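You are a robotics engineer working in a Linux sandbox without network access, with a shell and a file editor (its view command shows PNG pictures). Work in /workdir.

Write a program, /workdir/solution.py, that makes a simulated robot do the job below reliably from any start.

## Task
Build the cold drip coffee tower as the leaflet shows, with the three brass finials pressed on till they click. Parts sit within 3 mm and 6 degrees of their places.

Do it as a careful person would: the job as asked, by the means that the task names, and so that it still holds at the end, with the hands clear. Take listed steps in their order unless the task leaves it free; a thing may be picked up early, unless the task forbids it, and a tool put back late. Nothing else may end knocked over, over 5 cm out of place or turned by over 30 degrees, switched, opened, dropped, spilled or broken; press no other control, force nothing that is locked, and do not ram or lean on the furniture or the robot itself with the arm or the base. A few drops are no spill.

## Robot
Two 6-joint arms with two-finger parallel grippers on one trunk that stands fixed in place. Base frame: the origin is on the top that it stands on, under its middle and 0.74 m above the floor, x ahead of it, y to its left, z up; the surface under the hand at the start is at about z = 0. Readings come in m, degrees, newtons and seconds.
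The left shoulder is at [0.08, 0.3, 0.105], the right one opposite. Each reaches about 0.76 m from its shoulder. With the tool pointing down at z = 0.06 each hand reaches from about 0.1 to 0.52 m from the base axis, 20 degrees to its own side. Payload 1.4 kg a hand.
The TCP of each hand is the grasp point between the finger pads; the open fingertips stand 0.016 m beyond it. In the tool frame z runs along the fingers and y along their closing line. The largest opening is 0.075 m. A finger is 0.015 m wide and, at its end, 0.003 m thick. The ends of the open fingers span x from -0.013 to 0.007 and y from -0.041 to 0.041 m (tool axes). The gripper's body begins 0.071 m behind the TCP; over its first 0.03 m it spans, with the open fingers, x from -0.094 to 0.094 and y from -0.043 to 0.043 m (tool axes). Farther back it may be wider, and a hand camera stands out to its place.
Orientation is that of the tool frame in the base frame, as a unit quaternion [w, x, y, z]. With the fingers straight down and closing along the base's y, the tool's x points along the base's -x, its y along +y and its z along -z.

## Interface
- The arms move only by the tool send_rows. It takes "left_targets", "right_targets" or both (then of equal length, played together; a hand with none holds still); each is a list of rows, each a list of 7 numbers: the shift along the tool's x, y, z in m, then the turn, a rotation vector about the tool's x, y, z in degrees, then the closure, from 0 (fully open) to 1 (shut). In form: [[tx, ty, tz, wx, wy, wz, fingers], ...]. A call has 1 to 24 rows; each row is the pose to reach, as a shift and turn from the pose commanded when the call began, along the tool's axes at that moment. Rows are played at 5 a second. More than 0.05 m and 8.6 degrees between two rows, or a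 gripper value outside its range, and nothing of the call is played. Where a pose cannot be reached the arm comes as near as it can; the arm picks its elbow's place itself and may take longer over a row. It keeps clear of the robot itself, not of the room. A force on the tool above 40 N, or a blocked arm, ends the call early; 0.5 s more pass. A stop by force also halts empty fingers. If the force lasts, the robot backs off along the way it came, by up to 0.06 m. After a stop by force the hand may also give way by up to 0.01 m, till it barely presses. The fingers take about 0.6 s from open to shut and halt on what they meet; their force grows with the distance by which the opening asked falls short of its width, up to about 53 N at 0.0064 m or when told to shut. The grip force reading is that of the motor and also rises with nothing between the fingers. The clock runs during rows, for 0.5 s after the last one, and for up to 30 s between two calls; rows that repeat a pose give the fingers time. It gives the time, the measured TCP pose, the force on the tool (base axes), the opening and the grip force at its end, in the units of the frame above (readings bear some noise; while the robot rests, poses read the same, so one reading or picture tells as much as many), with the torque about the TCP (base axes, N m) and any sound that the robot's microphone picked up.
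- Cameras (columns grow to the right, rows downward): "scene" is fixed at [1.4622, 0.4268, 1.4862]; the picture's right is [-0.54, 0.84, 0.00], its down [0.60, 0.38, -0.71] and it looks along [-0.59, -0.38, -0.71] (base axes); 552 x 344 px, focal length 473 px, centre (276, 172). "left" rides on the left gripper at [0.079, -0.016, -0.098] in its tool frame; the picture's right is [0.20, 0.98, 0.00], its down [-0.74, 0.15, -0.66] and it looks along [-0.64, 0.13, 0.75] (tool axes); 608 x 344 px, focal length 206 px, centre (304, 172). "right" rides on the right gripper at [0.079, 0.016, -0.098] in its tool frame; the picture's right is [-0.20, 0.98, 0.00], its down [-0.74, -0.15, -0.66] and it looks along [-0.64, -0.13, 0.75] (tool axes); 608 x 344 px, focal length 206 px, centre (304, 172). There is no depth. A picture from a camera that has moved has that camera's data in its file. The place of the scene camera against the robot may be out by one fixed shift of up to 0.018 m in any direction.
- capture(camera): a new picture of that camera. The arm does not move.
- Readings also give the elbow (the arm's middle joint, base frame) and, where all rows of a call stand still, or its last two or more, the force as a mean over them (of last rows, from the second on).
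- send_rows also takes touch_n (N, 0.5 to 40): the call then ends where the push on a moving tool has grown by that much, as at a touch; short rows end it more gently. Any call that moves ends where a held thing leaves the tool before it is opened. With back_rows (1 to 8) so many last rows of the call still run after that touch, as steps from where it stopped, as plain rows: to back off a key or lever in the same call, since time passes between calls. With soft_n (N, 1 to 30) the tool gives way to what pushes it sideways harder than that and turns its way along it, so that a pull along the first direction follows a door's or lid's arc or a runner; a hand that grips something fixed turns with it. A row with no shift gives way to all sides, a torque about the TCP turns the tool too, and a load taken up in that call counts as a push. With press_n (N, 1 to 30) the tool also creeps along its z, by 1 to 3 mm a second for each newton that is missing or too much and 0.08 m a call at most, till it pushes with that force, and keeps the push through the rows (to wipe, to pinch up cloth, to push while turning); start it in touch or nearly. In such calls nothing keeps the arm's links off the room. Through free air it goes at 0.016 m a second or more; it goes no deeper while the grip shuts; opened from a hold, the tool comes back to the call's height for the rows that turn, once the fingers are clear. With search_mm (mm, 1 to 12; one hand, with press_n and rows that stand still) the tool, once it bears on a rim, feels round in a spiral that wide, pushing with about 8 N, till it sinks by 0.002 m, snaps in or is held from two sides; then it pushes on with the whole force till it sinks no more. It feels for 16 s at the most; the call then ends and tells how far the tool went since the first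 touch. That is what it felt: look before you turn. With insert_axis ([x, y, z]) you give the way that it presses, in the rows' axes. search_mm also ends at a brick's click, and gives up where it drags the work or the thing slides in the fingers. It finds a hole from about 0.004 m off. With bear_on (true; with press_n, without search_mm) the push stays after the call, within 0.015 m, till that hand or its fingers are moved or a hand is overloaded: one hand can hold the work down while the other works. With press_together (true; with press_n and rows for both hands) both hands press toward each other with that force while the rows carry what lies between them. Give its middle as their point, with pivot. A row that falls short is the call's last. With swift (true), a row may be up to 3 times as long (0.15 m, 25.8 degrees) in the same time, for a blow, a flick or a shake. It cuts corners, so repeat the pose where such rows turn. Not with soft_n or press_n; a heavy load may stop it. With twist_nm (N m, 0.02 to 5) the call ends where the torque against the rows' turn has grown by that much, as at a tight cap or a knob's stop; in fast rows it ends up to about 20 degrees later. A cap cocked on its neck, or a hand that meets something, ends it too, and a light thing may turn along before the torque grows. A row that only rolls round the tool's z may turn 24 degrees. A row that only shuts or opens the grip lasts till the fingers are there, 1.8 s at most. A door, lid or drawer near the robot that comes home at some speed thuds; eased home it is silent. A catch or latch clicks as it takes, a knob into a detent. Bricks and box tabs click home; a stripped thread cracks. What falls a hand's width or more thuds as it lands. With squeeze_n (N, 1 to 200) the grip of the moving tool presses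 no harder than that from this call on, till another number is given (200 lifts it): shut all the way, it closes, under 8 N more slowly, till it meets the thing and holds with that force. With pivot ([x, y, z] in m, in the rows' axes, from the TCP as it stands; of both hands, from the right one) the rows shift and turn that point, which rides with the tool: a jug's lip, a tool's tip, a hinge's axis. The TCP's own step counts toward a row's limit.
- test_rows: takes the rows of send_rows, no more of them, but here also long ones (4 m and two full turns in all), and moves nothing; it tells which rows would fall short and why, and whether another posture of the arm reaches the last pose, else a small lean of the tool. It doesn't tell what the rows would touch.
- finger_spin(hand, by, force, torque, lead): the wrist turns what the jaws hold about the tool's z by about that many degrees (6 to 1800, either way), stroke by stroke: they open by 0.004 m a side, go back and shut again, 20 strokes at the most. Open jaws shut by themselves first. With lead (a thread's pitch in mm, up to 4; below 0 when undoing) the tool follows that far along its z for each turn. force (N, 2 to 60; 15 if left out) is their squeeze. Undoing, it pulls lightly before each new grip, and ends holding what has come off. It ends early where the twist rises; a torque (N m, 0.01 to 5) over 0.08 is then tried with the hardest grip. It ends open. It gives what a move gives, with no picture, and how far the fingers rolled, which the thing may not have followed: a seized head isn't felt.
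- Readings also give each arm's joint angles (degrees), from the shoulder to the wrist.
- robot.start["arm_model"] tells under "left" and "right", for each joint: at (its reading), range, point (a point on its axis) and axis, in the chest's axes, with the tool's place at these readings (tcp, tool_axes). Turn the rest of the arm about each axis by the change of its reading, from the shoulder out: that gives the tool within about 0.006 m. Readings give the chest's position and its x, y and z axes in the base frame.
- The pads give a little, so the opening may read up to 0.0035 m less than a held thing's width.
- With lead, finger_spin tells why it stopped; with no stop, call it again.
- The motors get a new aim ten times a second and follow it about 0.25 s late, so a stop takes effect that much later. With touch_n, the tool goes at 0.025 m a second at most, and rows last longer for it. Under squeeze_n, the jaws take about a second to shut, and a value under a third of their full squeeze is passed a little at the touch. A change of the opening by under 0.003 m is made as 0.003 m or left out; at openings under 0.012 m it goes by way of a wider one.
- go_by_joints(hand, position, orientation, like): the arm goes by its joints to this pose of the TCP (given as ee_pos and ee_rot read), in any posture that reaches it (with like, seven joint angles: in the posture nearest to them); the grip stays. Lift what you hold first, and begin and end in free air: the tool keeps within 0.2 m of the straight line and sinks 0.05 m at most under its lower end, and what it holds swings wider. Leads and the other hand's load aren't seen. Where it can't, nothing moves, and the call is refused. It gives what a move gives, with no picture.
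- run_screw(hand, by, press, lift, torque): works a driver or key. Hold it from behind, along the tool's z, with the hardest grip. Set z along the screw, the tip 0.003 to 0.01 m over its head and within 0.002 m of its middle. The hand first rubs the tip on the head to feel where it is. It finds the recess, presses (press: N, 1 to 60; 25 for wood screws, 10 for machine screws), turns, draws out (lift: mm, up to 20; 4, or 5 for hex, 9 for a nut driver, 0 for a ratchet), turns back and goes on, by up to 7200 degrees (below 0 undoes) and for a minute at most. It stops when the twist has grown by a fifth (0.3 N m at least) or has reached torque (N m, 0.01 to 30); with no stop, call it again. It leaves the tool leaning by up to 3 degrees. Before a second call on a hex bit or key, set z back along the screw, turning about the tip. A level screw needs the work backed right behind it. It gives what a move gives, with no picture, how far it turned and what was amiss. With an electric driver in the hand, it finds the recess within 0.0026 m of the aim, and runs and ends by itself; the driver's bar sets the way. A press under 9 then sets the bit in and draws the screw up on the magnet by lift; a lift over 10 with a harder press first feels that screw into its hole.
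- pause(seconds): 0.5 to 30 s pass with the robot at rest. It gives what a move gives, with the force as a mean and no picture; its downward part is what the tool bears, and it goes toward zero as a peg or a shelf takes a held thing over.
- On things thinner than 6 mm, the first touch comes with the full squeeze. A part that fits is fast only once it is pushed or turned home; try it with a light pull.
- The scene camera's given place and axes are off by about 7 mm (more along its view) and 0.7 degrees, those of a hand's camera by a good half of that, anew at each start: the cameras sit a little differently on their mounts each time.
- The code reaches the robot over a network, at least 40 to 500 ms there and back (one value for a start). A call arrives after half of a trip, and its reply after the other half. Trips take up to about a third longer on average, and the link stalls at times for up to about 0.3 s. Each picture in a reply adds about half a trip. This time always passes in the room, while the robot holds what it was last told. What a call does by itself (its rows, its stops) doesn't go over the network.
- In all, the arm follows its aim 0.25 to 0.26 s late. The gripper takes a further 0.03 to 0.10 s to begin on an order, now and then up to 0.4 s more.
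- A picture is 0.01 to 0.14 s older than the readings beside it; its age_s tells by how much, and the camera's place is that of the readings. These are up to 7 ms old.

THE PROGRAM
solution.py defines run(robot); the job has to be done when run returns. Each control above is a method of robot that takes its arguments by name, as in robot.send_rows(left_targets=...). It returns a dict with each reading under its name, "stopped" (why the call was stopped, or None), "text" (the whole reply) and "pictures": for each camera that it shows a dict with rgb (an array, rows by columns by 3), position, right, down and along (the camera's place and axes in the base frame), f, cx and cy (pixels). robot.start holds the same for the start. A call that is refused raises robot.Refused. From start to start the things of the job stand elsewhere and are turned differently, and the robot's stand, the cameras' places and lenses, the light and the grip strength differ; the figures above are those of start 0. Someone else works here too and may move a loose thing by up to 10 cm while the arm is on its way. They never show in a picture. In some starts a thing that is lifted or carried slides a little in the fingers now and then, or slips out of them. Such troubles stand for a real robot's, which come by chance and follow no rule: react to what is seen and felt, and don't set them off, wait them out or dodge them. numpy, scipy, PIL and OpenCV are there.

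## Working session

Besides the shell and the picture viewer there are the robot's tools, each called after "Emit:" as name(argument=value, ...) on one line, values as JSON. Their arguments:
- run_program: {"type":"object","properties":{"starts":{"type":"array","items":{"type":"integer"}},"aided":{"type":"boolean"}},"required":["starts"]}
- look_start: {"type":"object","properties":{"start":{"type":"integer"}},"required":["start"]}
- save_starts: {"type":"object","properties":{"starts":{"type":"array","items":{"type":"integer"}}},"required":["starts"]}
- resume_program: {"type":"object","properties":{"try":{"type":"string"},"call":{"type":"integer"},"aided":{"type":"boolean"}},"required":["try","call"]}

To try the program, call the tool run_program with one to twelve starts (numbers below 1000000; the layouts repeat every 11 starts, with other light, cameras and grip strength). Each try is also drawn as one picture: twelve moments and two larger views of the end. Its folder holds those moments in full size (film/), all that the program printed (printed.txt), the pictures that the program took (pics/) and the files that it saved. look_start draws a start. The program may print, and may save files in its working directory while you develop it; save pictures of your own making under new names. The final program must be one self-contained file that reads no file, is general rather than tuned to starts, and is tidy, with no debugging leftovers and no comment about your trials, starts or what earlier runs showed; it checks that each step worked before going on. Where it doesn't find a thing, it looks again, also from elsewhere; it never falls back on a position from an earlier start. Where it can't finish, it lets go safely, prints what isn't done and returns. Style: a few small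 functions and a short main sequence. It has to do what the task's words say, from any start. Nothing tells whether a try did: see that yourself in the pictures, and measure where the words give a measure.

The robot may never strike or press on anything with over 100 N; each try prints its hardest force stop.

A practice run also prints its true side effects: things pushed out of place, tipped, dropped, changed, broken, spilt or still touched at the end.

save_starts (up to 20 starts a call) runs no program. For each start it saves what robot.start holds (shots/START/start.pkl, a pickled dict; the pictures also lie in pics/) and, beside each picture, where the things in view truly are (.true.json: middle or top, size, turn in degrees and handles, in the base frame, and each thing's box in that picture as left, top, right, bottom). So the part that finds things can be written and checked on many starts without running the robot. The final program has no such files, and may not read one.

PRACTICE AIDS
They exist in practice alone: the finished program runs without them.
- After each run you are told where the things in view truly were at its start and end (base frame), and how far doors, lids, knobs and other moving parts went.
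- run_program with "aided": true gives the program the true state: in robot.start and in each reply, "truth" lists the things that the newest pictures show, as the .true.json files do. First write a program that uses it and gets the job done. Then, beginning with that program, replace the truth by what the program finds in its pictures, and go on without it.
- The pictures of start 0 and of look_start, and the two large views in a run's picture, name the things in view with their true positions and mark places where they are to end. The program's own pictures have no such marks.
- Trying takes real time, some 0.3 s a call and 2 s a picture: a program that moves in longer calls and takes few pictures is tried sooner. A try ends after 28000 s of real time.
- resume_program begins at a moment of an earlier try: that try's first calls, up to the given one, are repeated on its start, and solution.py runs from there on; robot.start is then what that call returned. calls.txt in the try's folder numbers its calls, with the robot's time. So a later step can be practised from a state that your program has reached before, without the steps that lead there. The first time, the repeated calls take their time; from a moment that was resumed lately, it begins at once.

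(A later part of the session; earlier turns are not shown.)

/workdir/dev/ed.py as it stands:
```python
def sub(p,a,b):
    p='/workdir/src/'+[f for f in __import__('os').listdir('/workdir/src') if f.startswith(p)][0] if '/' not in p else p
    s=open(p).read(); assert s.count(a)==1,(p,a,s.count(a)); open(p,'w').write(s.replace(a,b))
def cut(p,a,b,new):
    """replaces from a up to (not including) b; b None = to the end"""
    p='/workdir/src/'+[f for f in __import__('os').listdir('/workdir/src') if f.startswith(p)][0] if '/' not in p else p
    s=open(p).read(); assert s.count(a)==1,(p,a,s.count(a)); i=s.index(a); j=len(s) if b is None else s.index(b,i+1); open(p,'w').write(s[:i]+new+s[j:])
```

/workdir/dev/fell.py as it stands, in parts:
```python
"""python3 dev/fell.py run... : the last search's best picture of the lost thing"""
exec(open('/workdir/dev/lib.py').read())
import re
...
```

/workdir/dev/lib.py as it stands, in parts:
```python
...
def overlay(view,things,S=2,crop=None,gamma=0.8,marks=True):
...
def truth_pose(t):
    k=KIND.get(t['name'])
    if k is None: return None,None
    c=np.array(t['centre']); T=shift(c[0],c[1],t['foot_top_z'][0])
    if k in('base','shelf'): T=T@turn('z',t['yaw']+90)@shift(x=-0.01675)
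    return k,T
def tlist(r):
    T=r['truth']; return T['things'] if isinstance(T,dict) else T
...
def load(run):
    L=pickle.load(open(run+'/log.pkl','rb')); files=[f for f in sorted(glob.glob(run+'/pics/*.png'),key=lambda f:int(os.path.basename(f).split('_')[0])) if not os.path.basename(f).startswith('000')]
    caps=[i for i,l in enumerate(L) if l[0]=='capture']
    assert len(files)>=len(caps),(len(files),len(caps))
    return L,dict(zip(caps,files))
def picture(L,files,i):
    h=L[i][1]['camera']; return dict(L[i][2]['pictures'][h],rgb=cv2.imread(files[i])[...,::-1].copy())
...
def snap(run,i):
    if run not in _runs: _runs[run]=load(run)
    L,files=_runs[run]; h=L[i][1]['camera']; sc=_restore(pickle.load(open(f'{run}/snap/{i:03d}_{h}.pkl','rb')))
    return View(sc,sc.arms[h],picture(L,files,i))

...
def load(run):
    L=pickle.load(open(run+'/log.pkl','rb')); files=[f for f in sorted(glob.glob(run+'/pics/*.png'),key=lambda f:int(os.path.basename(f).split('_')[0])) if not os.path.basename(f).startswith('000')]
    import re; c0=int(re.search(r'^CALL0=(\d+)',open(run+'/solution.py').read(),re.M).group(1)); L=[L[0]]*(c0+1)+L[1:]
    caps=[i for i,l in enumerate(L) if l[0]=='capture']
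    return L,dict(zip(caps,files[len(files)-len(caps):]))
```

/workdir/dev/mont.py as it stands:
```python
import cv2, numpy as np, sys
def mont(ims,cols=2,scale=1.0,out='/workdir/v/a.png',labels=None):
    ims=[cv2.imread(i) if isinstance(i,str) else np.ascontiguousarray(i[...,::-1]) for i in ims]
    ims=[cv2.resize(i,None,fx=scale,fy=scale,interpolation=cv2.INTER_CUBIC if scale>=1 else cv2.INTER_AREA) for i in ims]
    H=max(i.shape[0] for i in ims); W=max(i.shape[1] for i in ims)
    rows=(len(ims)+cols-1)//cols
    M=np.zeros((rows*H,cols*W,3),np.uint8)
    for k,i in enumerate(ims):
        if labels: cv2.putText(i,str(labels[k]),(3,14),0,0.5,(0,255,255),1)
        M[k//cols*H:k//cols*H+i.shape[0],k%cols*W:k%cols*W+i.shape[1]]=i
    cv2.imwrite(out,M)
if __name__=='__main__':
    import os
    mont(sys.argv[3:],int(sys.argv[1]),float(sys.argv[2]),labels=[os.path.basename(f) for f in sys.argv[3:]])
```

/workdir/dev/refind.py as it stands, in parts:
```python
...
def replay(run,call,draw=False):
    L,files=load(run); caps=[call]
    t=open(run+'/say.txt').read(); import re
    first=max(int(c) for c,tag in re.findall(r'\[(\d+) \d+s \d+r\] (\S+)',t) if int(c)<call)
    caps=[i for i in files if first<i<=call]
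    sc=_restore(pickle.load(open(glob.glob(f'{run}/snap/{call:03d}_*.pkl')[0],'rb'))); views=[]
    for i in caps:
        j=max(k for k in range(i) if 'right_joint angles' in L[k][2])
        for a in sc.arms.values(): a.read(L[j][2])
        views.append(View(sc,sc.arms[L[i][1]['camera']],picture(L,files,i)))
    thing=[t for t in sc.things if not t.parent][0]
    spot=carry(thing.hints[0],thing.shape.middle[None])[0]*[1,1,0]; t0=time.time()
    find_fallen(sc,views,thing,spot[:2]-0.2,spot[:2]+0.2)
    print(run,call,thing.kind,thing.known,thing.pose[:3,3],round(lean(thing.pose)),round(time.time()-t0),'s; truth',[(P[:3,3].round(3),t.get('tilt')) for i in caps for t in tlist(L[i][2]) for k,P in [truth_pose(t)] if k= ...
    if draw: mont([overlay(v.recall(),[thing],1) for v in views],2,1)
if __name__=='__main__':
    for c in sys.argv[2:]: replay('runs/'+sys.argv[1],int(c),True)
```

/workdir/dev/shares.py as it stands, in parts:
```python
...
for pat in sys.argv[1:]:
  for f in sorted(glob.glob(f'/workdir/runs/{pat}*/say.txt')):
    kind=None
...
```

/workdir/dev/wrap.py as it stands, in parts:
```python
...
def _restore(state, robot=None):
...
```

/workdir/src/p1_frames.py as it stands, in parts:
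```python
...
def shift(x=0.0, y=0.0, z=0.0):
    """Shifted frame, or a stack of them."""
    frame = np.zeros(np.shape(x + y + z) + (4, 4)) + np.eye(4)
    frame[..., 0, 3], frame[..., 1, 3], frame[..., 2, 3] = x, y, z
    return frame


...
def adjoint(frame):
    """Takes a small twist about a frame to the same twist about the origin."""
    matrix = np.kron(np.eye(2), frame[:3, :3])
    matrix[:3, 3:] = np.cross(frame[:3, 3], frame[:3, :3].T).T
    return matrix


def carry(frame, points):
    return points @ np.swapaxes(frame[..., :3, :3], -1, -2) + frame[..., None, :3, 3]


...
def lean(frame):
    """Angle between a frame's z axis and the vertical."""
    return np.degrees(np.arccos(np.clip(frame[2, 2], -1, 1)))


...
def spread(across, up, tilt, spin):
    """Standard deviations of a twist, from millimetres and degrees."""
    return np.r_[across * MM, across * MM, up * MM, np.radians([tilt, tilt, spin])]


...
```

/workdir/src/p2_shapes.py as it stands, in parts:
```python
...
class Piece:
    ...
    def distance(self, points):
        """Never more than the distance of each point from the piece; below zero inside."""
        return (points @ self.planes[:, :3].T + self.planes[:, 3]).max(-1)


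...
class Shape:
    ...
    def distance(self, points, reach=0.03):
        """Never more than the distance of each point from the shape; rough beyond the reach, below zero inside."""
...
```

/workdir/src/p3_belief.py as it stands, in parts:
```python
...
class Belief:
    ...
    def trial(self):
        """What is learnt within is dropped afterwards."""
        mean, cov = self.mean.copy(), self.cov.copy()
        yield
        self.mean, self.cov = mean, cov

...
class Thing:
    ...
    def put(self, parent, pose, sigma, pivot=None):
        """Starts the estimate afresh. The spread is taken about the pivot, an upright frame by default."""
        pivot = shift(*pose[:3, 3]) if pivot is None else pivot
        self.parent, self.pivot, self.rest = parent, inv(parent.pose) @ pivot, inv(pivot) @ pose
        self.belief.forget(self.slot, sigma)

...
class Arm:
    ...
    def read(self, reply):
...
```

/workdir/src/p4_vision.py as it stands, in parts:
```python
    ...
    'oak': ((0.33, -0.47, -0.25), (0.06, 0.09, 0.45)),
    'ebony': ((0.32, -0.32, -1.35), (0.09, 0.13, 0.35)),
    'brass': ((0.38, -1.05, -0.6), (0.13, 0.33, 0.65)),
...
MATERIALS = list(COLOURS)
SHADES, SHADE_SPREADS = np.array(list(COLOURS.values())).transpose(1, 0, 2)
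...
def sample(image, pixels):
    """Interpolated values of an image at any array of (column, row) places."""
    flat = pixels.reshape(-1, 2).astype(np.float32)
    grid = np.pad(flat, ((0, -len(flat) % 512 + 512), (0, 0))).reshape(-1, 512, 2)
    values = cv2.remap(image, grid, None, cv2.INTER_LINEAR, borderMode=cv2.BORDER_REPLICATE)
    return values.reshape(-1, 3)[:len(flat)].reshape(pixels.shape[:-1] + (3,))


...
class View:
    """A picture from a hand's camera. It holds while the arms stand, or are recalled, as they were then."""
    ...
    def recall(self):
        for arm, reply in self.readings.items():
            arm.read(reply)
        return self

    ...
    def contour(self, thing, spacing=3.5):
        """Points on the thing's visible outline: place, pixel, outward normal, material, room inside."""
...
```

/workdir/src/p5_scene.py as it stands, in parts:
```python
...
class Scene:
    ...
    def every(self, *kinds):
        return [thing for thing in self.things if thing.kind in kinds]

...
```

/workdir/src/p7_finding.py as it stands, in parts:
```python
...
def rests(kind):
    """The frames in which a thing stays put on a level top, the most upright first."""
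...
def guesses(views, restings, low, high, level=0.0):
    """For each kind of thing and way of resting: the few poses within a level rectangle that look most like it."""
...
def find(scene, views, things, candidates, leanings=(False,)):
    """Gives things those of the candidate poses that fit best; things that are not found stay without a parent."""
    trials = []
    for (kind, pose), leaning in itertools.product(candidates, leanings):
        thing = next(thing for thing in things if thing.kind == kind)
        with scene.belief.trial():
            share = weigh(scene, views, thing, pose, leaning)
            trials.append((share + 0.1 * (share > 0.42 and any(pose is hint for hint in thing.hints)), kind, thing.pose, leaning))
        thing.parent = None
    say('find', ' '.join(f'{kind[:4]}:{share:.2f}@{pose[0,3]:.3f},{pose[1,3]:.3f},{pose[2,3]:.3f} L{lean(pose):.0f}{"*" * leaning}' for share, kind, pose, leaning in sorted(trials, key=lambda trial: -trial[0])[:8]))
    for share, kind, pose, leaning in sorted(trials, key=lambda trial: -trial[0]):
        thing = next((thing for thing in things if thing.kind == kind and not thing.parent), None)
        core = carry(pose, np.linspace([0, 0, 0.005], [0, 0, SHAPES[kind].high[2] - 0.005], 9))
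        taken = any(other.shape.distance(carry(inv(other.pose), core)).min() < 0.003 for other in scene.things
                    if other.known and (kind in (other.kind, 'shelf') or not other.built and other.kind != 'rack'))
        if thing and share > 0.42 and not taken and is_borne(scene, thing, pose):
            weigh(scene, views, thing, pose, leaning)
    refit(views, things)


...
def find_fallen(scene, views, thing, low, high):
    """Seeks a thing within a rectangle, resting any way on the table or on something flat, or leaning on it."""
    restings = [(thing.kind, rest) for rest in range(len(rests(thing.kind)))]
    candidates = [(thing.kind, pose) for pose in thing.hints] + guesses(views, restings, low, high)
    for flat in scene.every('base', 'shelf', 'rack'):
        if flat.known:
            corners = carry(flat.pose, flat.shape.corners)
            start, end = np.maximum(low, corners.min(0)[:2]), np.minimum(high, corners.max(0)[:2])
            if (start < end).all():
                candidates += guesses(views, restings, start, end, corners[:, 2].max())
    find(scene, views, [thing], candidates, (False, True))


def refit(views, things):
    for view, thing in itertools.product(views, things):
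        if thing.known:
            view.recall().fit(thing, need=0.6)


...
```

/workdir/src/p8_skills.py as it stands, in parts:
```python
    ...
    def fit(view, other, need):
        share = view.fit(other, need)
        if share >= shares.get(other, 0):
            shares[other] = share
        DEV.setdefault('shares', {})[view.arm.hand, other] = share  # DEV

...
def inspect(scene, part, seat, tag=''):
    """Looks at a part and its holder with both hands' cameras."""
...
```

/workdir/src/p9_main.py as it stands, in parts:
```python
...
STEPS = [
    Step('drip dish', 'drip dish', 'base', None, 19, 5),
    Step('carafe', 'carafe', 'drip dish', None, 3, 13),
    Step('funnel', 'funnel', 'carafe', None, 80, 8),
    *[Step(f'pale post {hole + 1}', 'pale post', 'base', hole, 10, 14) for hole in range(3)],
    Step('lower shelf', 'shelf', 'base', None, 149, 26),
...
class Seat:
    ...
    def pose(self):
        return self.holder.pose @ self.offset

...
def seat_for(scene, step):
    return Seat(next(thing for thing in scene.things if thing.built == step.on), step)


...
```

View /workdir/v/b.png

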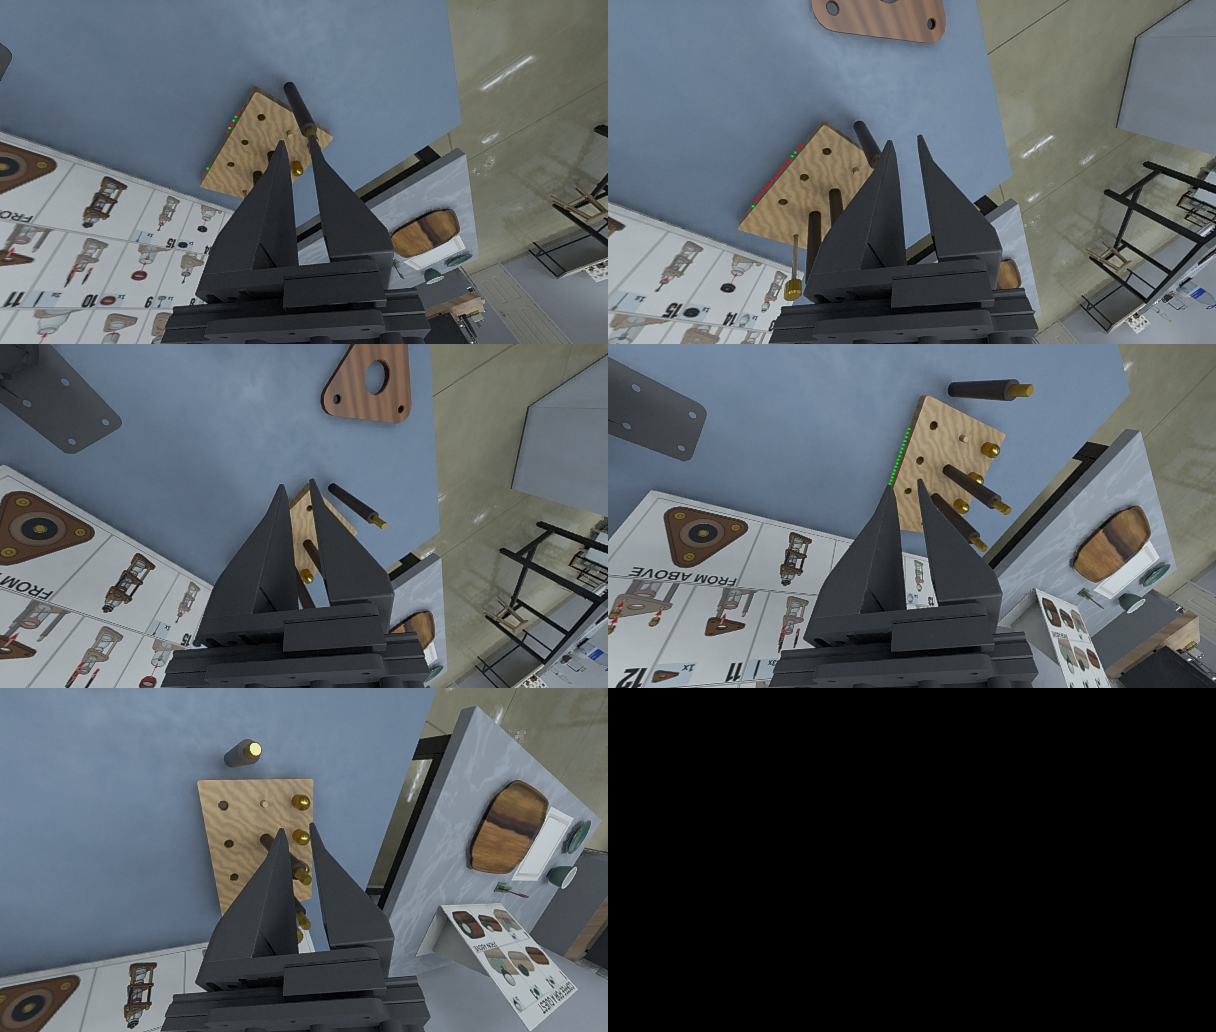

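View /workdir/v/a.png

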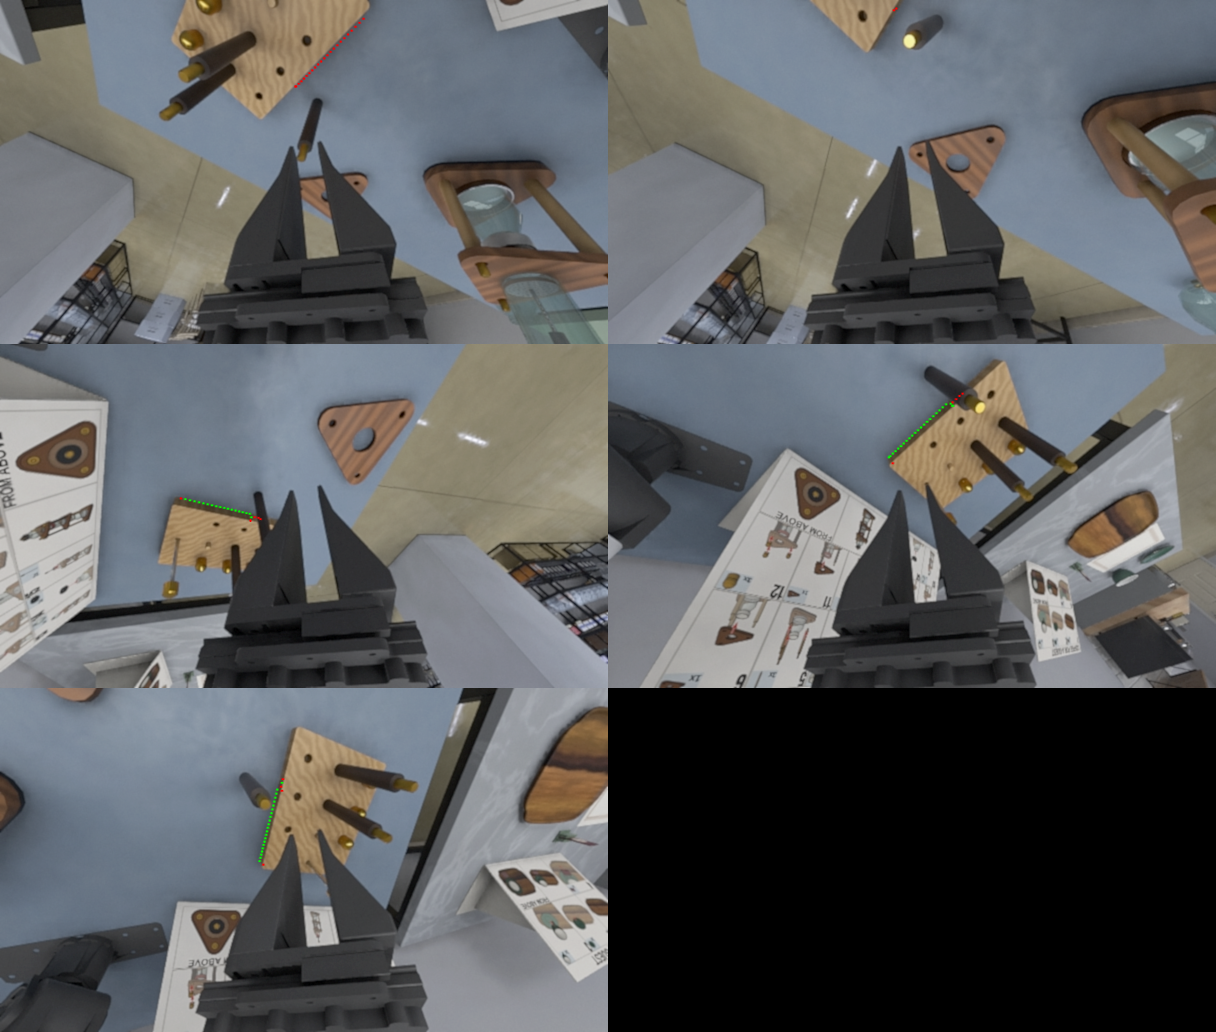

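```bash
cd /workdir; export OMP_NUM_THREADS=1 OPENBLAS_NUM_THREADS=1; cat > dev/refind2.py <<'EOF'
"""python3 dev/refind2.py run call x y z: weighs one upright pose, view by view"""
exec(open('/workdir/dev/lib.py').read())
import re
def say(*a): print(*a)
def setup(run,call):
    L,files=load(run); t=open(run+'/say.txt').read()
    first=max(int(c) for c,tag in re.findall(r'\[(\d+) \d+s \d+r\] (\S+)',t) if int(c)<call)
    caps=[i for i in files if first<i<=call]
    sc=_restore(pickle.load(open(glob.glob(f'{run}/snap/{call:03d}_*.pkl')[0],'rb'))); views=[]
    for i in caps:
        j=max(k for k in range(i) if 'right_joint angles' in L[k][2])
        for a in sc.arms.values(): a.read(L[j][2])
        views.append(View(sc,sc.arms[L[i][1]['camera']],picture(L,files,i)))
    return sc,views,[t for t in sc.things if not t.parent][0]
if __name__=='__main__':
    sc,views,thing=setup('runs/'+sys.argv[1],int(sys.argv[2])); pose=shift(*map(float,sys.argv[3:6])); ims=[]
    rack,=sc.every('rack')
    thing.put(sc.belief,pose,spread(5,0,0,0))
    for v in views:
        v.recall(); a=overlay(v,[thing,rack],1); m=sc.belief.mean.copy()
        with sc.belief.trial(): r=v.fit(rack)
        print(len(v.contour(thing)[0]),round(v.fit(thing,0.4),2),'rack',round(r,2),thing.pose[:3,3]); ims+=[a,overlay(v,[thing],1)]
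    mont([i[:250,100:500] for i in ims],4,1)
EOF
python3 dev/refind2.py 029_start46 418 0.277 -0.622 0
```

```text
39 0.41 rack 0.9 [ 0.2782 -0.6216  0.    ]
30 0.28 rack 0.96 [ 0.2782 -0.6216  0.    ]
47 0.83 rack 0.96 [ 0.2785 -0.6214  0.    ]
47 0.6 rack 0.87 [ 0.2785 -0.6213  0.    ]
32 0.3 rack 0.94 [ 0.2785 -0.6213  0.    ]
```

View /workdir/v/a.png

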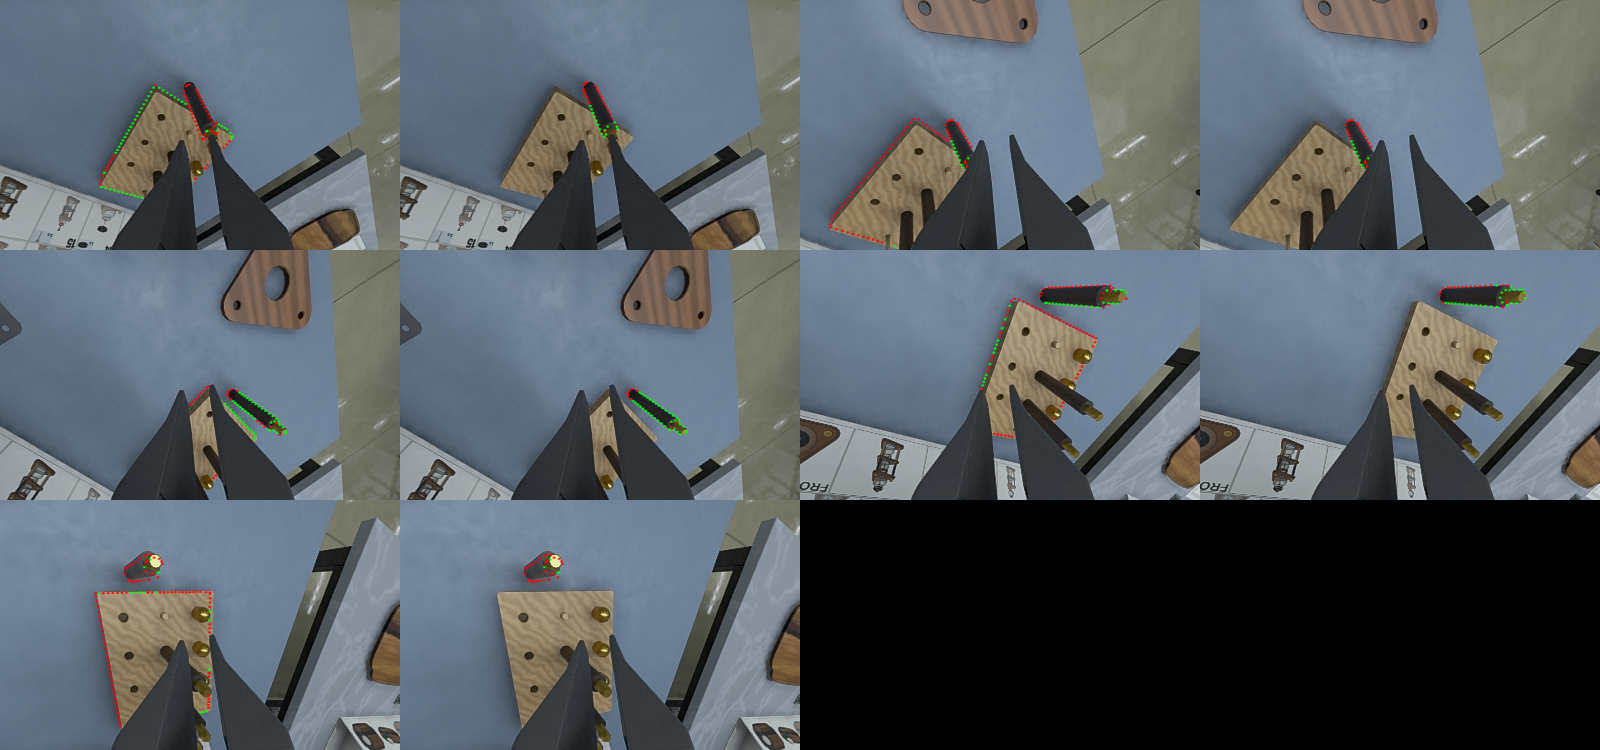

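```bash
cd /workdir; export OMP_NUM_THREADS=1 OPENBLAS_NUM_THREADS=1; cat > /tmp/c.py <<'EOF'
exec(open('/workdir/dev/refind2.py').read().split("if __name__")[0])
C=[]
for run,call,p in (('029_start46',418,(0.2785,-0.6214,0)),('029_start44',367,(0.25,-0.649,0))):
    sc,views,thing=setup('runs/'+run,call); thing.put(sc.belief,shift(*p),spread(8,0,0,0))
    for v in views:
        v.recall(); s=v.fit(thing,0.2); P,uv,n,m,room=v.contour(thing); e=m==MATERIALS.index('ebony')
        if e.sum()>5:
            c=sample(v.colour,uv[e]-np.clip(room[e],0.5,2)[:,None]*n[e]); print(run,round(s,2),e.sum(),np.median(c,0).round(2),c.std(0).round(2))
run='runs/028_start35'; t=open(run+'/say.txt').read()
for run in ('runs/028_start35','runs/028_start36','runs/028_start41'):
  t=open(run+'/say.txt').read().split('STEP dark post 1')[1].split('STEP')[0]
  for c,tag in re.findall(r'\[(\d+) \d+s \d+r\] (pick|lifted|hover|near|after) ',t):
    for cc in (int(c),int(c)-1)[:1+(tag in('hover','near','after'))]:
        v=snap(run,cc); sc=v.scene
        for thing in sc.every('dark post'):
            if len(v.contour(thing)[0])>25 and (tag=='pick' or thing.parent is not sc.every('rack')[0]):
                s=v.fit(thing,0.3); P,uv,n,m,room=v.contour(thing); e=m==MATERIALS.index('ebony')
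                if e.sum()>5: col=sample(v.colour,uv[e]-np.clip(room[e],0.5,2)[:,None]*n[e]); print(run[5:],tag,v.arm.hand,round(s,2),e.sum(),np.median(col,0).round(2),col.std(0).round(2)); break
EOF
python3 /tmp/c.py
```

```text
029_start46 0.41 32 [ 0.1  -0.05 -1.22] [0.09 0.11 0.19]
029_start46 0.28 27 [ 0.08 -0.03 -1.06] [0.08 0.09 0.11]
029_start46 0.83 35 [ 0.13 -0.04 -1.39] [0.07 0.09 0.27]
029_start46 0.6 34 [ 0.11 -0.09 -1.14] [0.08 0.09 0.23]
029_start46 0.3 20 [ 0.15 -0.11 -0.68] [0.06 0.07 0.14]
029_start44 0.86 14 [ 0.3  -0.34 -1.03] [0.09 0.11 0.19]
029_start44 0.6 8 [ 0.29 -0.25 -1.24] [0.09 0.12 0.13]
029_start44 1.0 12 [ 0.31 -0.28 -1.17] [0.08 0.13 0.1 ]
029_start44 1.0 14 [ 0.34 -0.37 -1.17] [0.08 0.12 0.11]
028_start35 pick right 1.0 14 [ 0.39 -0.46 -1.66] [0.09 0.13 0.23]
028_start35 pick right 0.96 44 [ 0.3  -0.27 -1.11] [0.09 0.14 0.09]
028_start35 lifted right 0.58 43 [ 0.27 -0.24 -1.36] [0.08 0.11 0.26]
028_start35 hover left 0.94 48 [ 0.21 -0.14 -1.11] [0.07 0.08 0.15]
028_start35 hover right 0.71 68 [ 0.21 -0.24 -1.41] [0.05 0.05 0.41]
028_start35 near left 0.86 42 [ 0.19 -0.15 -1.12] [0.08 0.11 0.17]
028_start35 near right 0.65 67 [ 0.22 -0.25 -1.3 ] [0.08 0.07 0.43]
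028_start35 near left 0.85 45 [ 0.2  -0.13 -0.98] [0.09 0.1  0.15]
028_start35 near right 0.67 67 [ 0.22 -0.24 -1.31] [0.07 0.07 0.4 ]
028_start35 after left 0.84 54 [ 0.18 -0.12 -0.9 ] [0.11 0.11 0.21]
028_start35 after right 0.97 35 [ 0.23 -0.24 -1.09] [0.02 0.08 0.11]
028_start36 pick right 0.95 15 [ 0.26 -0.21 -1.17] [0.07 0.1  0.1 ]
028_start36 pick right 0.77 34 [ 0.3  -0.32 -1.28] [0.11 0.16 0.11]
028_start36 lifted right 0.44 49 [ 0.28 -0.26 -1.25] [0.08 0.13 0.53]
028_start36 hover left 1.0 34 [ 0.23 -0.19 -1.19] [0.05 0.07 0.08]
028_start36 hover right 0.41 40 [ 0.21 -0.22 -1.39] [0.09 0.06 0.49]
028_start36 near left 0.85 40 [ 0.24 -0.22 -1.18] [0.07 0.09 0.12]
028_start36 near right 0.36 39 [ 0.21 -0.2  -1.62] [0.1  0.07 0.47]
028_start36 after left 1.0 51 [ 0.29 -0.25 -1.1 ] [0.1  0.09 0.23]
028_start36 after right 0.96 26 [ 0.2  -0.22 -1.1 ] [0.02 0.05 0.08]
028_start41 pick right 0.76 28 [ 0.25 -0.23 -0.92] [0.06 0.1  0.15]
028_start41 pick right 0.68 46 [ 0.22 -0.19 -1.04] [0.11 0.16 0.1 ]
028_start41 lifted right 0.53 49 [ 0.26 -0.22 -1.11] [0.09 0.14 0.56]
028_start41 hover left 0.76 44 [ 0.24 -0.19 -1.26] [0.09 0.11 0.36]
028_start41 hover right 0.55 72 [ 0.22 -0.24 -1.3 ] [0.04 0.06 0.38]
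028_start41 near left 0.86 51 [ 0.23 -0.17 -1.25] [0.07 0.12 0.11]
028_start41 near right 0.7 67 [ 0.23 -0.28 -1.29] [0.07 0.09 0.13]
028_start41 near left 0.84 51 [ 0.24 -0.18 -1.22] [0.06 0.1  0.09]
028_start41 near right 0.78 67 [ 0.23 -0.27 -1.11] [0.06 0.07 0.13]
028_start41 after left 0.96 52 [ 0.23 -0.17 -1.15] [0.08 0.1  0.13]
028_start41 after right 0.98 23 [ 0.22 -0.25 -1.16] [0.02 0.05 0.15]
```

```bash
cd /workdir; export OMP_NUM_THREADS=1 OPENBLAS_NUM_THREADS=1; cat > /tmp/e.py <<'EOF'
exec(open('/workdir/dev/ed.py').read())
sub('p4',"'ebony': ((0.32, -0.32, -1.35), (0.09, 0.13, 0.35))","'ebony': ((0.23, -0.21, -1.25), (0.1, 0.13, 0.4))")
sub('p7',"""        taken = any(other.shape.distance(carry(inv(other.pose), core)).min() < 0.003 for other in scene.things
                    if other.known and (kind in (other.kind, 'shelf') or not other.built and other.kind != 'rack'))
""","""        taken = any(other.shape.distance(carry(inv(other.pose), core)).min() < 0.002 for other in scene.things if other.known
                    and (kind in (other.kind, 'shelf') or lean(pose) > 30 or not other.built and other.kind != 'rack'))
""")
EOF
python3 /tmp/e.py
cat > /tmp/old.py <<'EOF'
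SHADES[MATERIALS.index('ebony')]=(0.32, -0.32, -1.35); SHADE_SPREADS[MATERIALS.index('ebony')]=(0.09, 0.13, 0.35)
EOF
timeout 400 python3 dev/rep.py 028,025 "dark post" - /tmp/old.py;  for a in "44 367" "46 418"; do set -- $a; python3 dev/refind.py 029_start$1 $2 | cut -c1-360; done; python3 dev/refind.py 029_start45 395 | cut -c1-100
```

```text
== - 60 s
dark post        43 43 share [0.75 0.67 0.76 0.86] mean [ 0.2 -0.1 -0.1] sd [0.7 0.8 0.6] level rms 1.03 max 2.5
  low dark post 025_start27 417 [ nan 0.41 0.75 0.87] [-0.  -1.3 -2.7]
== /tmp/old.py 66 s
dark post        43 43 share [0.74 0.63 0.76 0.83] mean [ 0.1 -0.1  0. ] sd [0.6 0.7 0.6] level rms 0.96 max 2.1
find dark:0.84@0.313,-0.545,0.000 L0 dark:0.75@0.314,-0.546,-0.002 L0* dark:0.68@0.186,-0.566,0.006 L89* dark:0.67@0.187,-0.563,0.009 L90 dark:0.61@0.261,-0.583,0.009 L90 dark:0.59@0.232,-0.576,0.009 L90 dark:0.54@0.232,-0.576,0.007 L90* dark:0.36@0.265,-0.584,0.016 L98*
runs/029_start44 367 dark post True [ 0.3136 -0.5435  0.    ] 0 6 s; truth [(array([ 0.314, -0.542,  0.   ]), 0)]
find dark:0.88@0.277,-0.622,0.000 L0 dark:0.80@0.277,-0.622,-0.002 L0* dark:0.79@0.278,-0.621,0.009 L1* dark:0.75@0.277,-0.616,0.022 L0 dark:0.72@0.056,-0.641,0.009 L90 dark:0.72@0.094,-0.631,0.009 L90* dark:0.58@0.055,-0.641,0.009 L91* dark:0.55@0.094,-0.631,0.009 L90
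runs/029_start46 418 dark post True [ 0.2791 -0.6209  0.    ] 0 6 s; truth [(array([ 0.281, -0.619,  0.   ]), 0)]
find spre:0.86@0.311,-0.031,0.000 L0 spre:0.77@0.273,-0.046,0.000 L0 spre:0.76@0.309,-0.033,-0.009 L
runs/029_start45 395 spreader True [ 0.3096 -0.0282  0.    ] 0 11 s; truth [(array([ 0.283, -0.035, 
```

View /workdir/v/a.png

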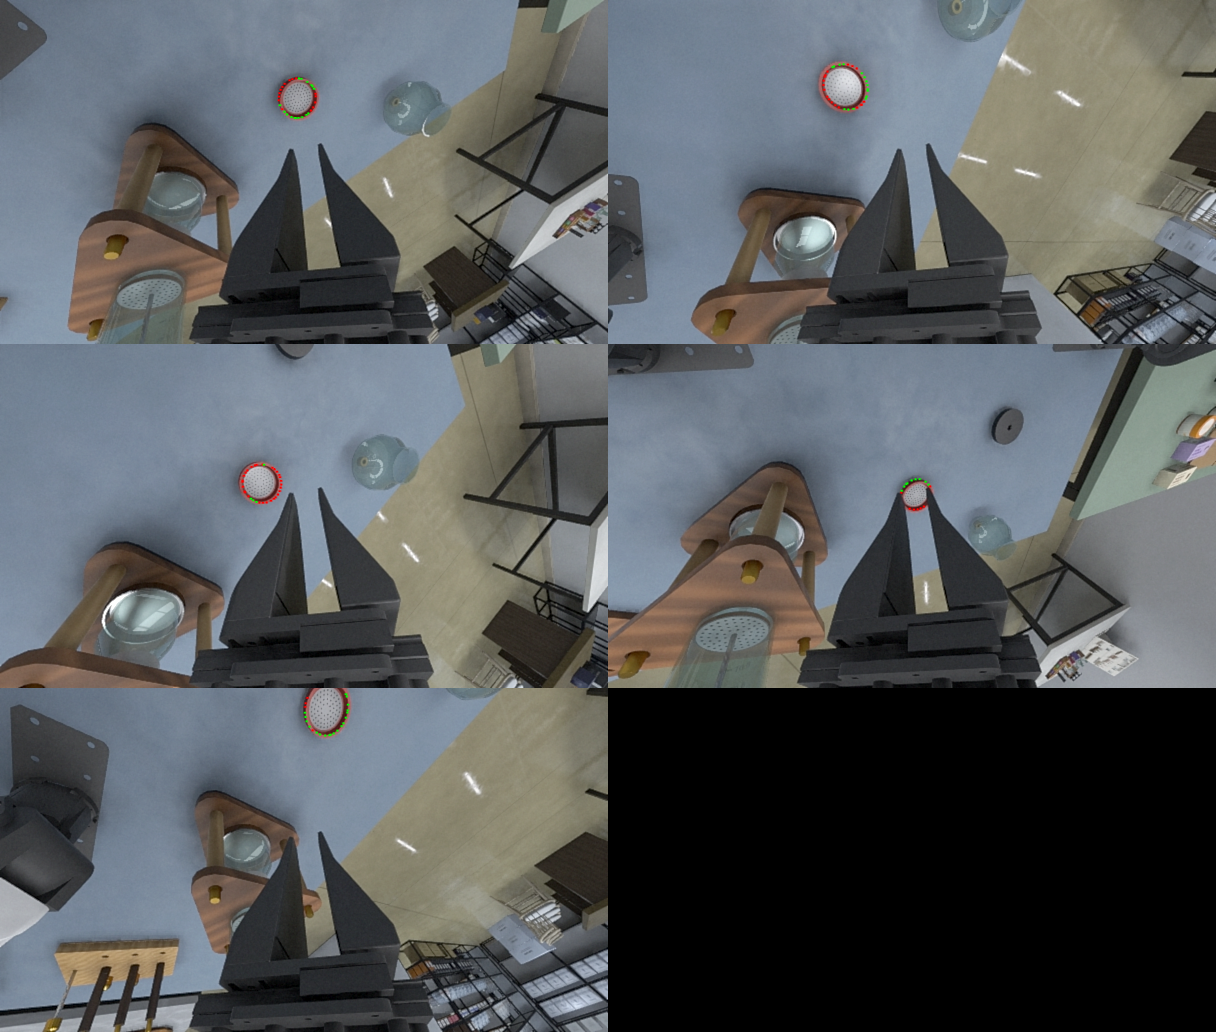

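```bash
cd /workdir; export OMP_NUM_THREADS=1 OPENBLAS_NUM_THREADS=1; cat > /tmp/c.py <<'EOF'
exec(open('/workdir/dev/refind2.py').read().split("if __name__")[0])
run='runs/029_start45'; L,files=load(run)
for i in files:
    if 365<i<=395: print(i,[(P[:3,3].round(3)) for t in tlist(L[i][2]) for k,P in [truth_pose(t)] if k in('spreader','globe','base')])
sc,views,thing=setup(run,395)
print([(t.kind,t.pose[:3,3].round(3)) for t in sc.every('spreader','globe','base')],thing.hints[0][:3,3],thing.hints[1][:3,3])
a=sc.arms['right']; J=adjoint(inv(shift(0.29,-0.03,0)))@a.camera.jacobian; print(np.sqrt(np.diag(J@sc.belief.cov@J.T)))
for x,y in ((0.311,-0.031),(0.283,-0.035),(0.273,-0.046)):
  with sc.belief.trial():
    thing.put(sc.belief,shift(x,y,0),spread(5,0,0,0))
    print([ (round(v.recall().fit(thing,0.4),2),thing.pose[:2,3].round(3)) for v in views])
EOF
python3 /tmp/c.py; sed -n '/STEP filter/,$p' runs/029_start45/say.txt | cut -c1-200 | head -24
```

```text
366 [array([ 0.276, -0.259,  0.   ]), array([0.189, 0.018, 0.   ]), array([0.397, 0.11 , 0.   ])]
369 [array([ 0.276, -0.259,  0.   ]), array([0.189, 0.018, 0.   ]), array([0.397, 0.11 , 0.   ])]
370 [array([ 0.276, -0.259,  0.   ]), array([0.189, 0.018, 0.   ]), array([0.397, 0.11 , 0.   ])]
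374 [array([ 0.276, -0.259,  0.   ]), array([0.189, 0.018, 0.   ]), array([0.397, 0.11 , 0.   ])]
376 [array([ 0.276, -0.259,  0.   ]), array([0.189, 0.018, 0.   ]), array([0.397, 0.11 , 0.   ])]
380 [array([ 0.276, -0.259,  0.   ]), array([0.188, 0.017, 0.018]), array([0.397, 0.11 , 0.   ])]
387 [array([ 0.276, -0.259,  0.   ]), array([ 0.283, -0.035,  0.   ]), array([0.397, 0.11 , 0.   ])]
389 [array([ 0.276, -0.259,  0.   ]), array([ 0.283, -0.035,  0.   ]), array([0.397, 0.11 , 0.   ])]
391 [array([ 0.276, -0.259,  0.   ]), array([ 0.283, -0.035,  0.   ]), array([0.397, 0.11 , 0.   ])]
393 [array([ 0.276, -0.259,  0.   ]), array([ 0.283, -0.035,  0.   ]), array([0.397, 0.11 , 0.   ])]
395 [array([ 0.276, -0.259,  0.   ]), array([ 0.283, -0.035,  0.   ]), array([0.397, 0.11 , 0.   ])]
[('base', array([ 0.279, -0.26 ,  0.   ])), ('spreader', array([ 0.292, -0.038,  0.113])), ('globe', array([0.398, 0.106, 0.   ]))] [ 0.2919 -0.0376  0.1126] [0.1922 0.0127 0.    ]
[0.0092 0.0088 0.0069 0.0195 0.0197 0.0166]
[(np.float64(0.91), array([ 0.31 , -0.029])), (np.float64(1.0), array([ 0.309, -0.029])), (np.float64(0.88), array([ 0.309, -0.029])), (np.float64(0.67), array([ 0.309, -0.029])), (np.float64(0.95), array([ 0.31 , -0.028]))]
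[(np.float64(0.91), array([ 0.289, -0.034])), (np.float64(1.0), array([ 0.289, -0.033])), (np.float64(0.88), array([ 0.289, -0.033])), (np.float64(0.73), array([ 0.289, -0.034])), (np.float64(0.91), array([ 0.291, -0.033]))]
[(np.float64(0.81), array([ 0.28 , -0.043])), (np.float64(1.0), array([ 0.281, -0.041])), (np.float64(0.88), array([ 0.281, -0.041])), (np.float64(1.0), array([ 0.281, -0.042])), (np.float64(0.86), array([ 0.283, -0.041]))]
[326 550s 411r] STEP filter
[327 556s 413r] choose filter [40.      1.1886  1.1521] [0.3381 0.0043 0.    ] 0
[330 561s 415r] pick [0.91 0.91] [  2.   -8.2  35.1   1.4 -10.1   7.4]
[333 564s 416r] pick [0.97 0.97] [-1.4 -0.7 10.3 -0.4  2.7 -1.4]
[336 568s 417r] closed 0.0112 [ 0.7  1.1  0.1  1.4  1.5 -4.4]
[338 570s 418r] lifted 0.0112 0.88 [-1.3 -0.5  0.2  5.  -4.5 -5.5]
[342 580s 425r] hover [0.82 0.84 0.78 0.22] [-3.6  5.3 91.6] 1.0 sd [1.9 0.3 0.9] lag [-0.3 -0.  -0.2  0.2 -0.1  0.1]
[347 584s 429r] near [0.7  0.84 0.67 0.54] [ 1.  -5.8 80.5] 0.7 sd [0.3 0.2 0.3] lag [-0.5 -0.1 -0.5 -0.3 -0.6 -0.3]
[352 588s 432r] near [0.72 0.81 0.89 0.52] [-0.3  1.1 75.2] 0.2 sd [0.3 0.1 0.3] lag [-0.5 -0.1 -0.1 -0.2 -0.7 -0.2]
[357 592s 435r] near [0.76 0.78 0.75 0.7 ] [-0.3  0.3 74.5] 0.6 sd [0.2 0.1 0.2] lag [-0.5  0.1 -0.5  0.1 -0.5 -0.3]
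[360 596s 439r] down [0.74 0.67 0.84 0.83] [-0.5 -0.7 59.3] 1.1 sd [0.2 0.2 0.2] lag [-0.5 -0.2  0.1 -0.3 -0.5 -0.3]
[363 600s 442r] slide? [0.73 0.8  0.53 0.77 0.35 0.35 0.12 0.19] 0.8
[363 600s 442r] down [0.72 0.95 0.78 0.91] [ 0.1  0.5 28.7] 0.8 sd [0.3 0.2 0.2] lag [-0.5 -0.2  0.1 -0.3 -0.5 -0.4]
[366 604s 446r] down [0.76 0.62 0.8  1.  ] [1.2 0.4 0.7] 0.4 sd [0.4 0.3 0.2] lag [-0.3 -0.   0.4 -0.2 -0.3 -0.2]
[370 608s 450r] after [0.76 0.86 0.8  1.  ] [1.  0.1 0. ] 0.5 sd [0.3 0.2 0.2] lag [-0.6  0.  -0.4  0.4 -0.6 -0.4]
[370 608s 450r] STEP spreader
[371 615s 452r] choose spreader [35.      1.1963  1.1756] [0.193  0.0143 0.    ] 0
[374 620s 454r] pick [0.89 0.89] [ 1.5  0.2 30.9  6.3 -7.  -5.9]
[376 622s 455r] pick [0.96 0.96] [-0.2  1.7  8.9  3.7 -2.7  4.6]
[378 625s 456r] closed 0.0568 [-0.2  0.1  1.2 -3.1  0.5  2.1]
[380 627s 457r] lifted 0.0568 0.82 [  0.1   0.   -0.  -16.4  15.    9.8]
[380 627s 458r] FORCED DROP
[382 631s 459r] TEXT heard: thud
[383 632s 459r] TROUBLE spreader forced drop 
```

```bash
cd /workdir; export OMP_NUM_THREADS=1 OPENBLAS_NUM_THREADS=1; cat > /tmp/e.py <<'EOF'
exec(open('/workdir/dev/ed.py').read())
sub('p7',"""    restings = [(thing.kind, rest) for rest in range(len(rests(thing.kind)))]
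    candidates = [(thing.kind, pose) for pose in thing.hints] + guesses(views, restings, low, high)
    for flat in scene.every('base', 'shelf', 'rack'):
""","""    restings, flats = [(thing.kind, rest) for rest in range(len(rests(thing.kind)))], scene.every('base', 'shelf', 'rack')
    refit(views, flats)
    candidates = [(thing.kind, pose) for pose in thing.hints] + guesses(views, restings, low, high)
    for flat in flats:
""")
EOF
python3 /tmp/e.py; python3 dev/refind.py 029_start45 395 | cut -c1-200
cat > /tmp/c.py <<'EOF'
exec(open('/workdir/dev/lib.py').read())
import re, multiprocessing as mp
def say(*a): pass
def case(a):
    run,name,c=a; L,files=load(run); step=[s for s in STEPS if s.name==name][0]
    sc=_restore(pickle.load(open(f'{run}/snap/{c:03d}_left.pkl','rb'))); part=sc.arms['right'].load; at=[c-2]
    def look(scene,arm):
        at[0]+=1; return View(scene,arm,picture(L,files,at[0]))
    globals()['look']=look; seat=seat_for(sc,step); n={}
    for h,i in (('right',c-1),('left',c)):
        v=View(sc,sc.arms[h],picture(L,files,i))
        for t in sc.things:
            if t.built and 'post' in t.kind: n.setdefault(t,[]).append(len(v.contour(t)[0]))
    try: sh=inspect(sc,part,seat)
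    except Trouble: return run,name,c,[]
    return run,name,c,[(round(sh.get(t,np.nan),2),n[t]) for t in n if t.kind==('pale post' if name=='lower shelf' else 'dark post')]
cases=[]
for run in sorted(glob.glob('runs/028*')+glob.glob('runs/029*')+glob.glob('runs/025*')):
    for blk in open(run+'/say.txt').read().split('STEP ')[1:]:
        name=blk.split('\n')[0]
        if 'shelf' in name: cases+=[(run,name,int(c)) for c in re.findall(r'\[(\d+) \d+s \d+r\] hover ',blk)]
with mp.Pool(2) as p:
    for r in p.imap(case,cases): print(r[0][5:],r[1],r[2],' '.join(f'{s:.2f}{n}' for s,n in r[3]))
EOF
python3 /tmp/c.py
```

```text
find spre:0.70@0.290,-0.034,0.000 L0 spre:0.69@0.279,-0.035,-0.011 L13* spre:0.69@0.294,-0.032,0.019 L180 spre:0.69@0.294,-0.039,0.000 L0 spre:0.69@0.291,-0.043,-0.014 L8* spre:0.68@0.282,-0.036,0.019
runs/029_start45 395 spreader True [ 0.2942 -0.0301  0.    ] 0 11 s; truth [(array([ 0.283, -0.035,  0.   ]), 0)]
025_start23 lower shelf 268 1.00[12, 23] 0.98[8, 44] 0.80[7, 16]
025_start23 upper shelf 483 0.91[12, 57] 0.96[22, 46] 1.00[50, 25]
025_start25 lower shelf 267 0.77[2, 49] 0.64[0, 34] 0.36[0, 9]
025_start25 upper shelf 514 0.95[48, 14] 1.00[24, 63] 1.00[12, 37]
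025_start27 lower shelf 283 0.92[5, 46] 0.83[0, 45] 0.84[16, 18]
025_start27 upper shelf 498 0.96[10, 55] 0.93[30, 34] 1.00[0, 13]
025_start28 lower shelf 219 0.98[6, 53] 1.00[7, 53] 0.77[6, 12]
025_start28 upper shelf 445 1.00[48, 16] 1.00[27, 51] 0.96[13, 53]
025_start29 lower shelf 287 1.00[0, 51] 1.00[21, 64] 1.00[0, 14]
025_start29 upper shelf 516 0.98[7, 42] 1.00[23, 66] 0.93[44, 28]
025_start31 lower shelf 279 0.98[15, 47] 0.79[2, 71] 0.88[24, 39]
025_start32 lower shelf 233 0.97[0, 60] 0.97[1, 37] 0.96[27, 25]
025_start32 upper shelf 458 1.00[10, 56] 1.00[19, 56] 1.00[47, 16]
025_start33 lower shelf 311 1.00[30, 61] 1.00[0, 58] 0.94[2, 32]
025_start33 upper shelf 579 1.00[49, 26] 1.00[18, 57] 0.89[12, 53]
028_start27 lower shelf 248 0.91[0, 56] 1.00[9, 39] 0.92[28, 15]
028_start27 upper shelf 484 1.00[11, 44] 0.98[28, 62] 1.00[7, 34]
028_start31 lower shelf 262 0.86[12, 55] 0.97[12, 58] 1.00[9, 17]
028_start31 upper shelf 487 0.96[23, 55] 1.00[35, 60] 1.00[46, 21]
028_start34 lower shelf 261 0.91[2, 47] 0.95[0, 54] 0.88[15, 23]
028_start34 upper shelf 483 0.95[9, 56] 1.00[15, 60] 1.00[45, 20]
028_start35 lower shelf 235 0.92[8, 57] 0.95[23, 55] 0.97[29, 33]
028_start35 upper shelf 457 0.93[25, 58] 1.00[36, 51] 0.96[53, 29]
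028_start36 lower shelf 262 0.96[22, 61] 0.92[0, 54] 0.91[0, 49]
028_start36 upper shelf 497 0.98[6, 45] 0.92[26, 65] 1.00[4, 49]
028_start39 lower shelf 238 0.89[0, 72] 0.98[24, 35] 0.95[38, 28]
028_start39 upper shelf 469 1.00[54, 21] 1.00[35, 59] 0.91[22, 56]
028_start41 lower shelf 251 0.85[0, 59] 0.95[4, 47] 0.90[12, 21]
028_start41 upper shelf 473 0.98[47, 27] 1.00[21, 69] 1.00[8, 36]
029_start42 lower shelf 290 0.69[0, 49] 1.00[0, 32] 0.84[9, 14]
029_start42 upper shelf 581 0.89[10, 56] 1.00[24, 50] 0.98[46, 16]
029_start42 upper shelf 624 0.09[10, 42] 1.00[24, 65] 1.00[45, 17]
029_start44 lower shelf 235 0.95[0, 54] 0.97[31, 61] 0.88[8, 33]
029_start45 lower shelf 272 0.88[11, 48] 1.00[0, 38] 0.97[31, 20]
029_start46 lower shelf 278 0.88[0, 65] 1.00[0, 29] 0.82[6, 35]
```

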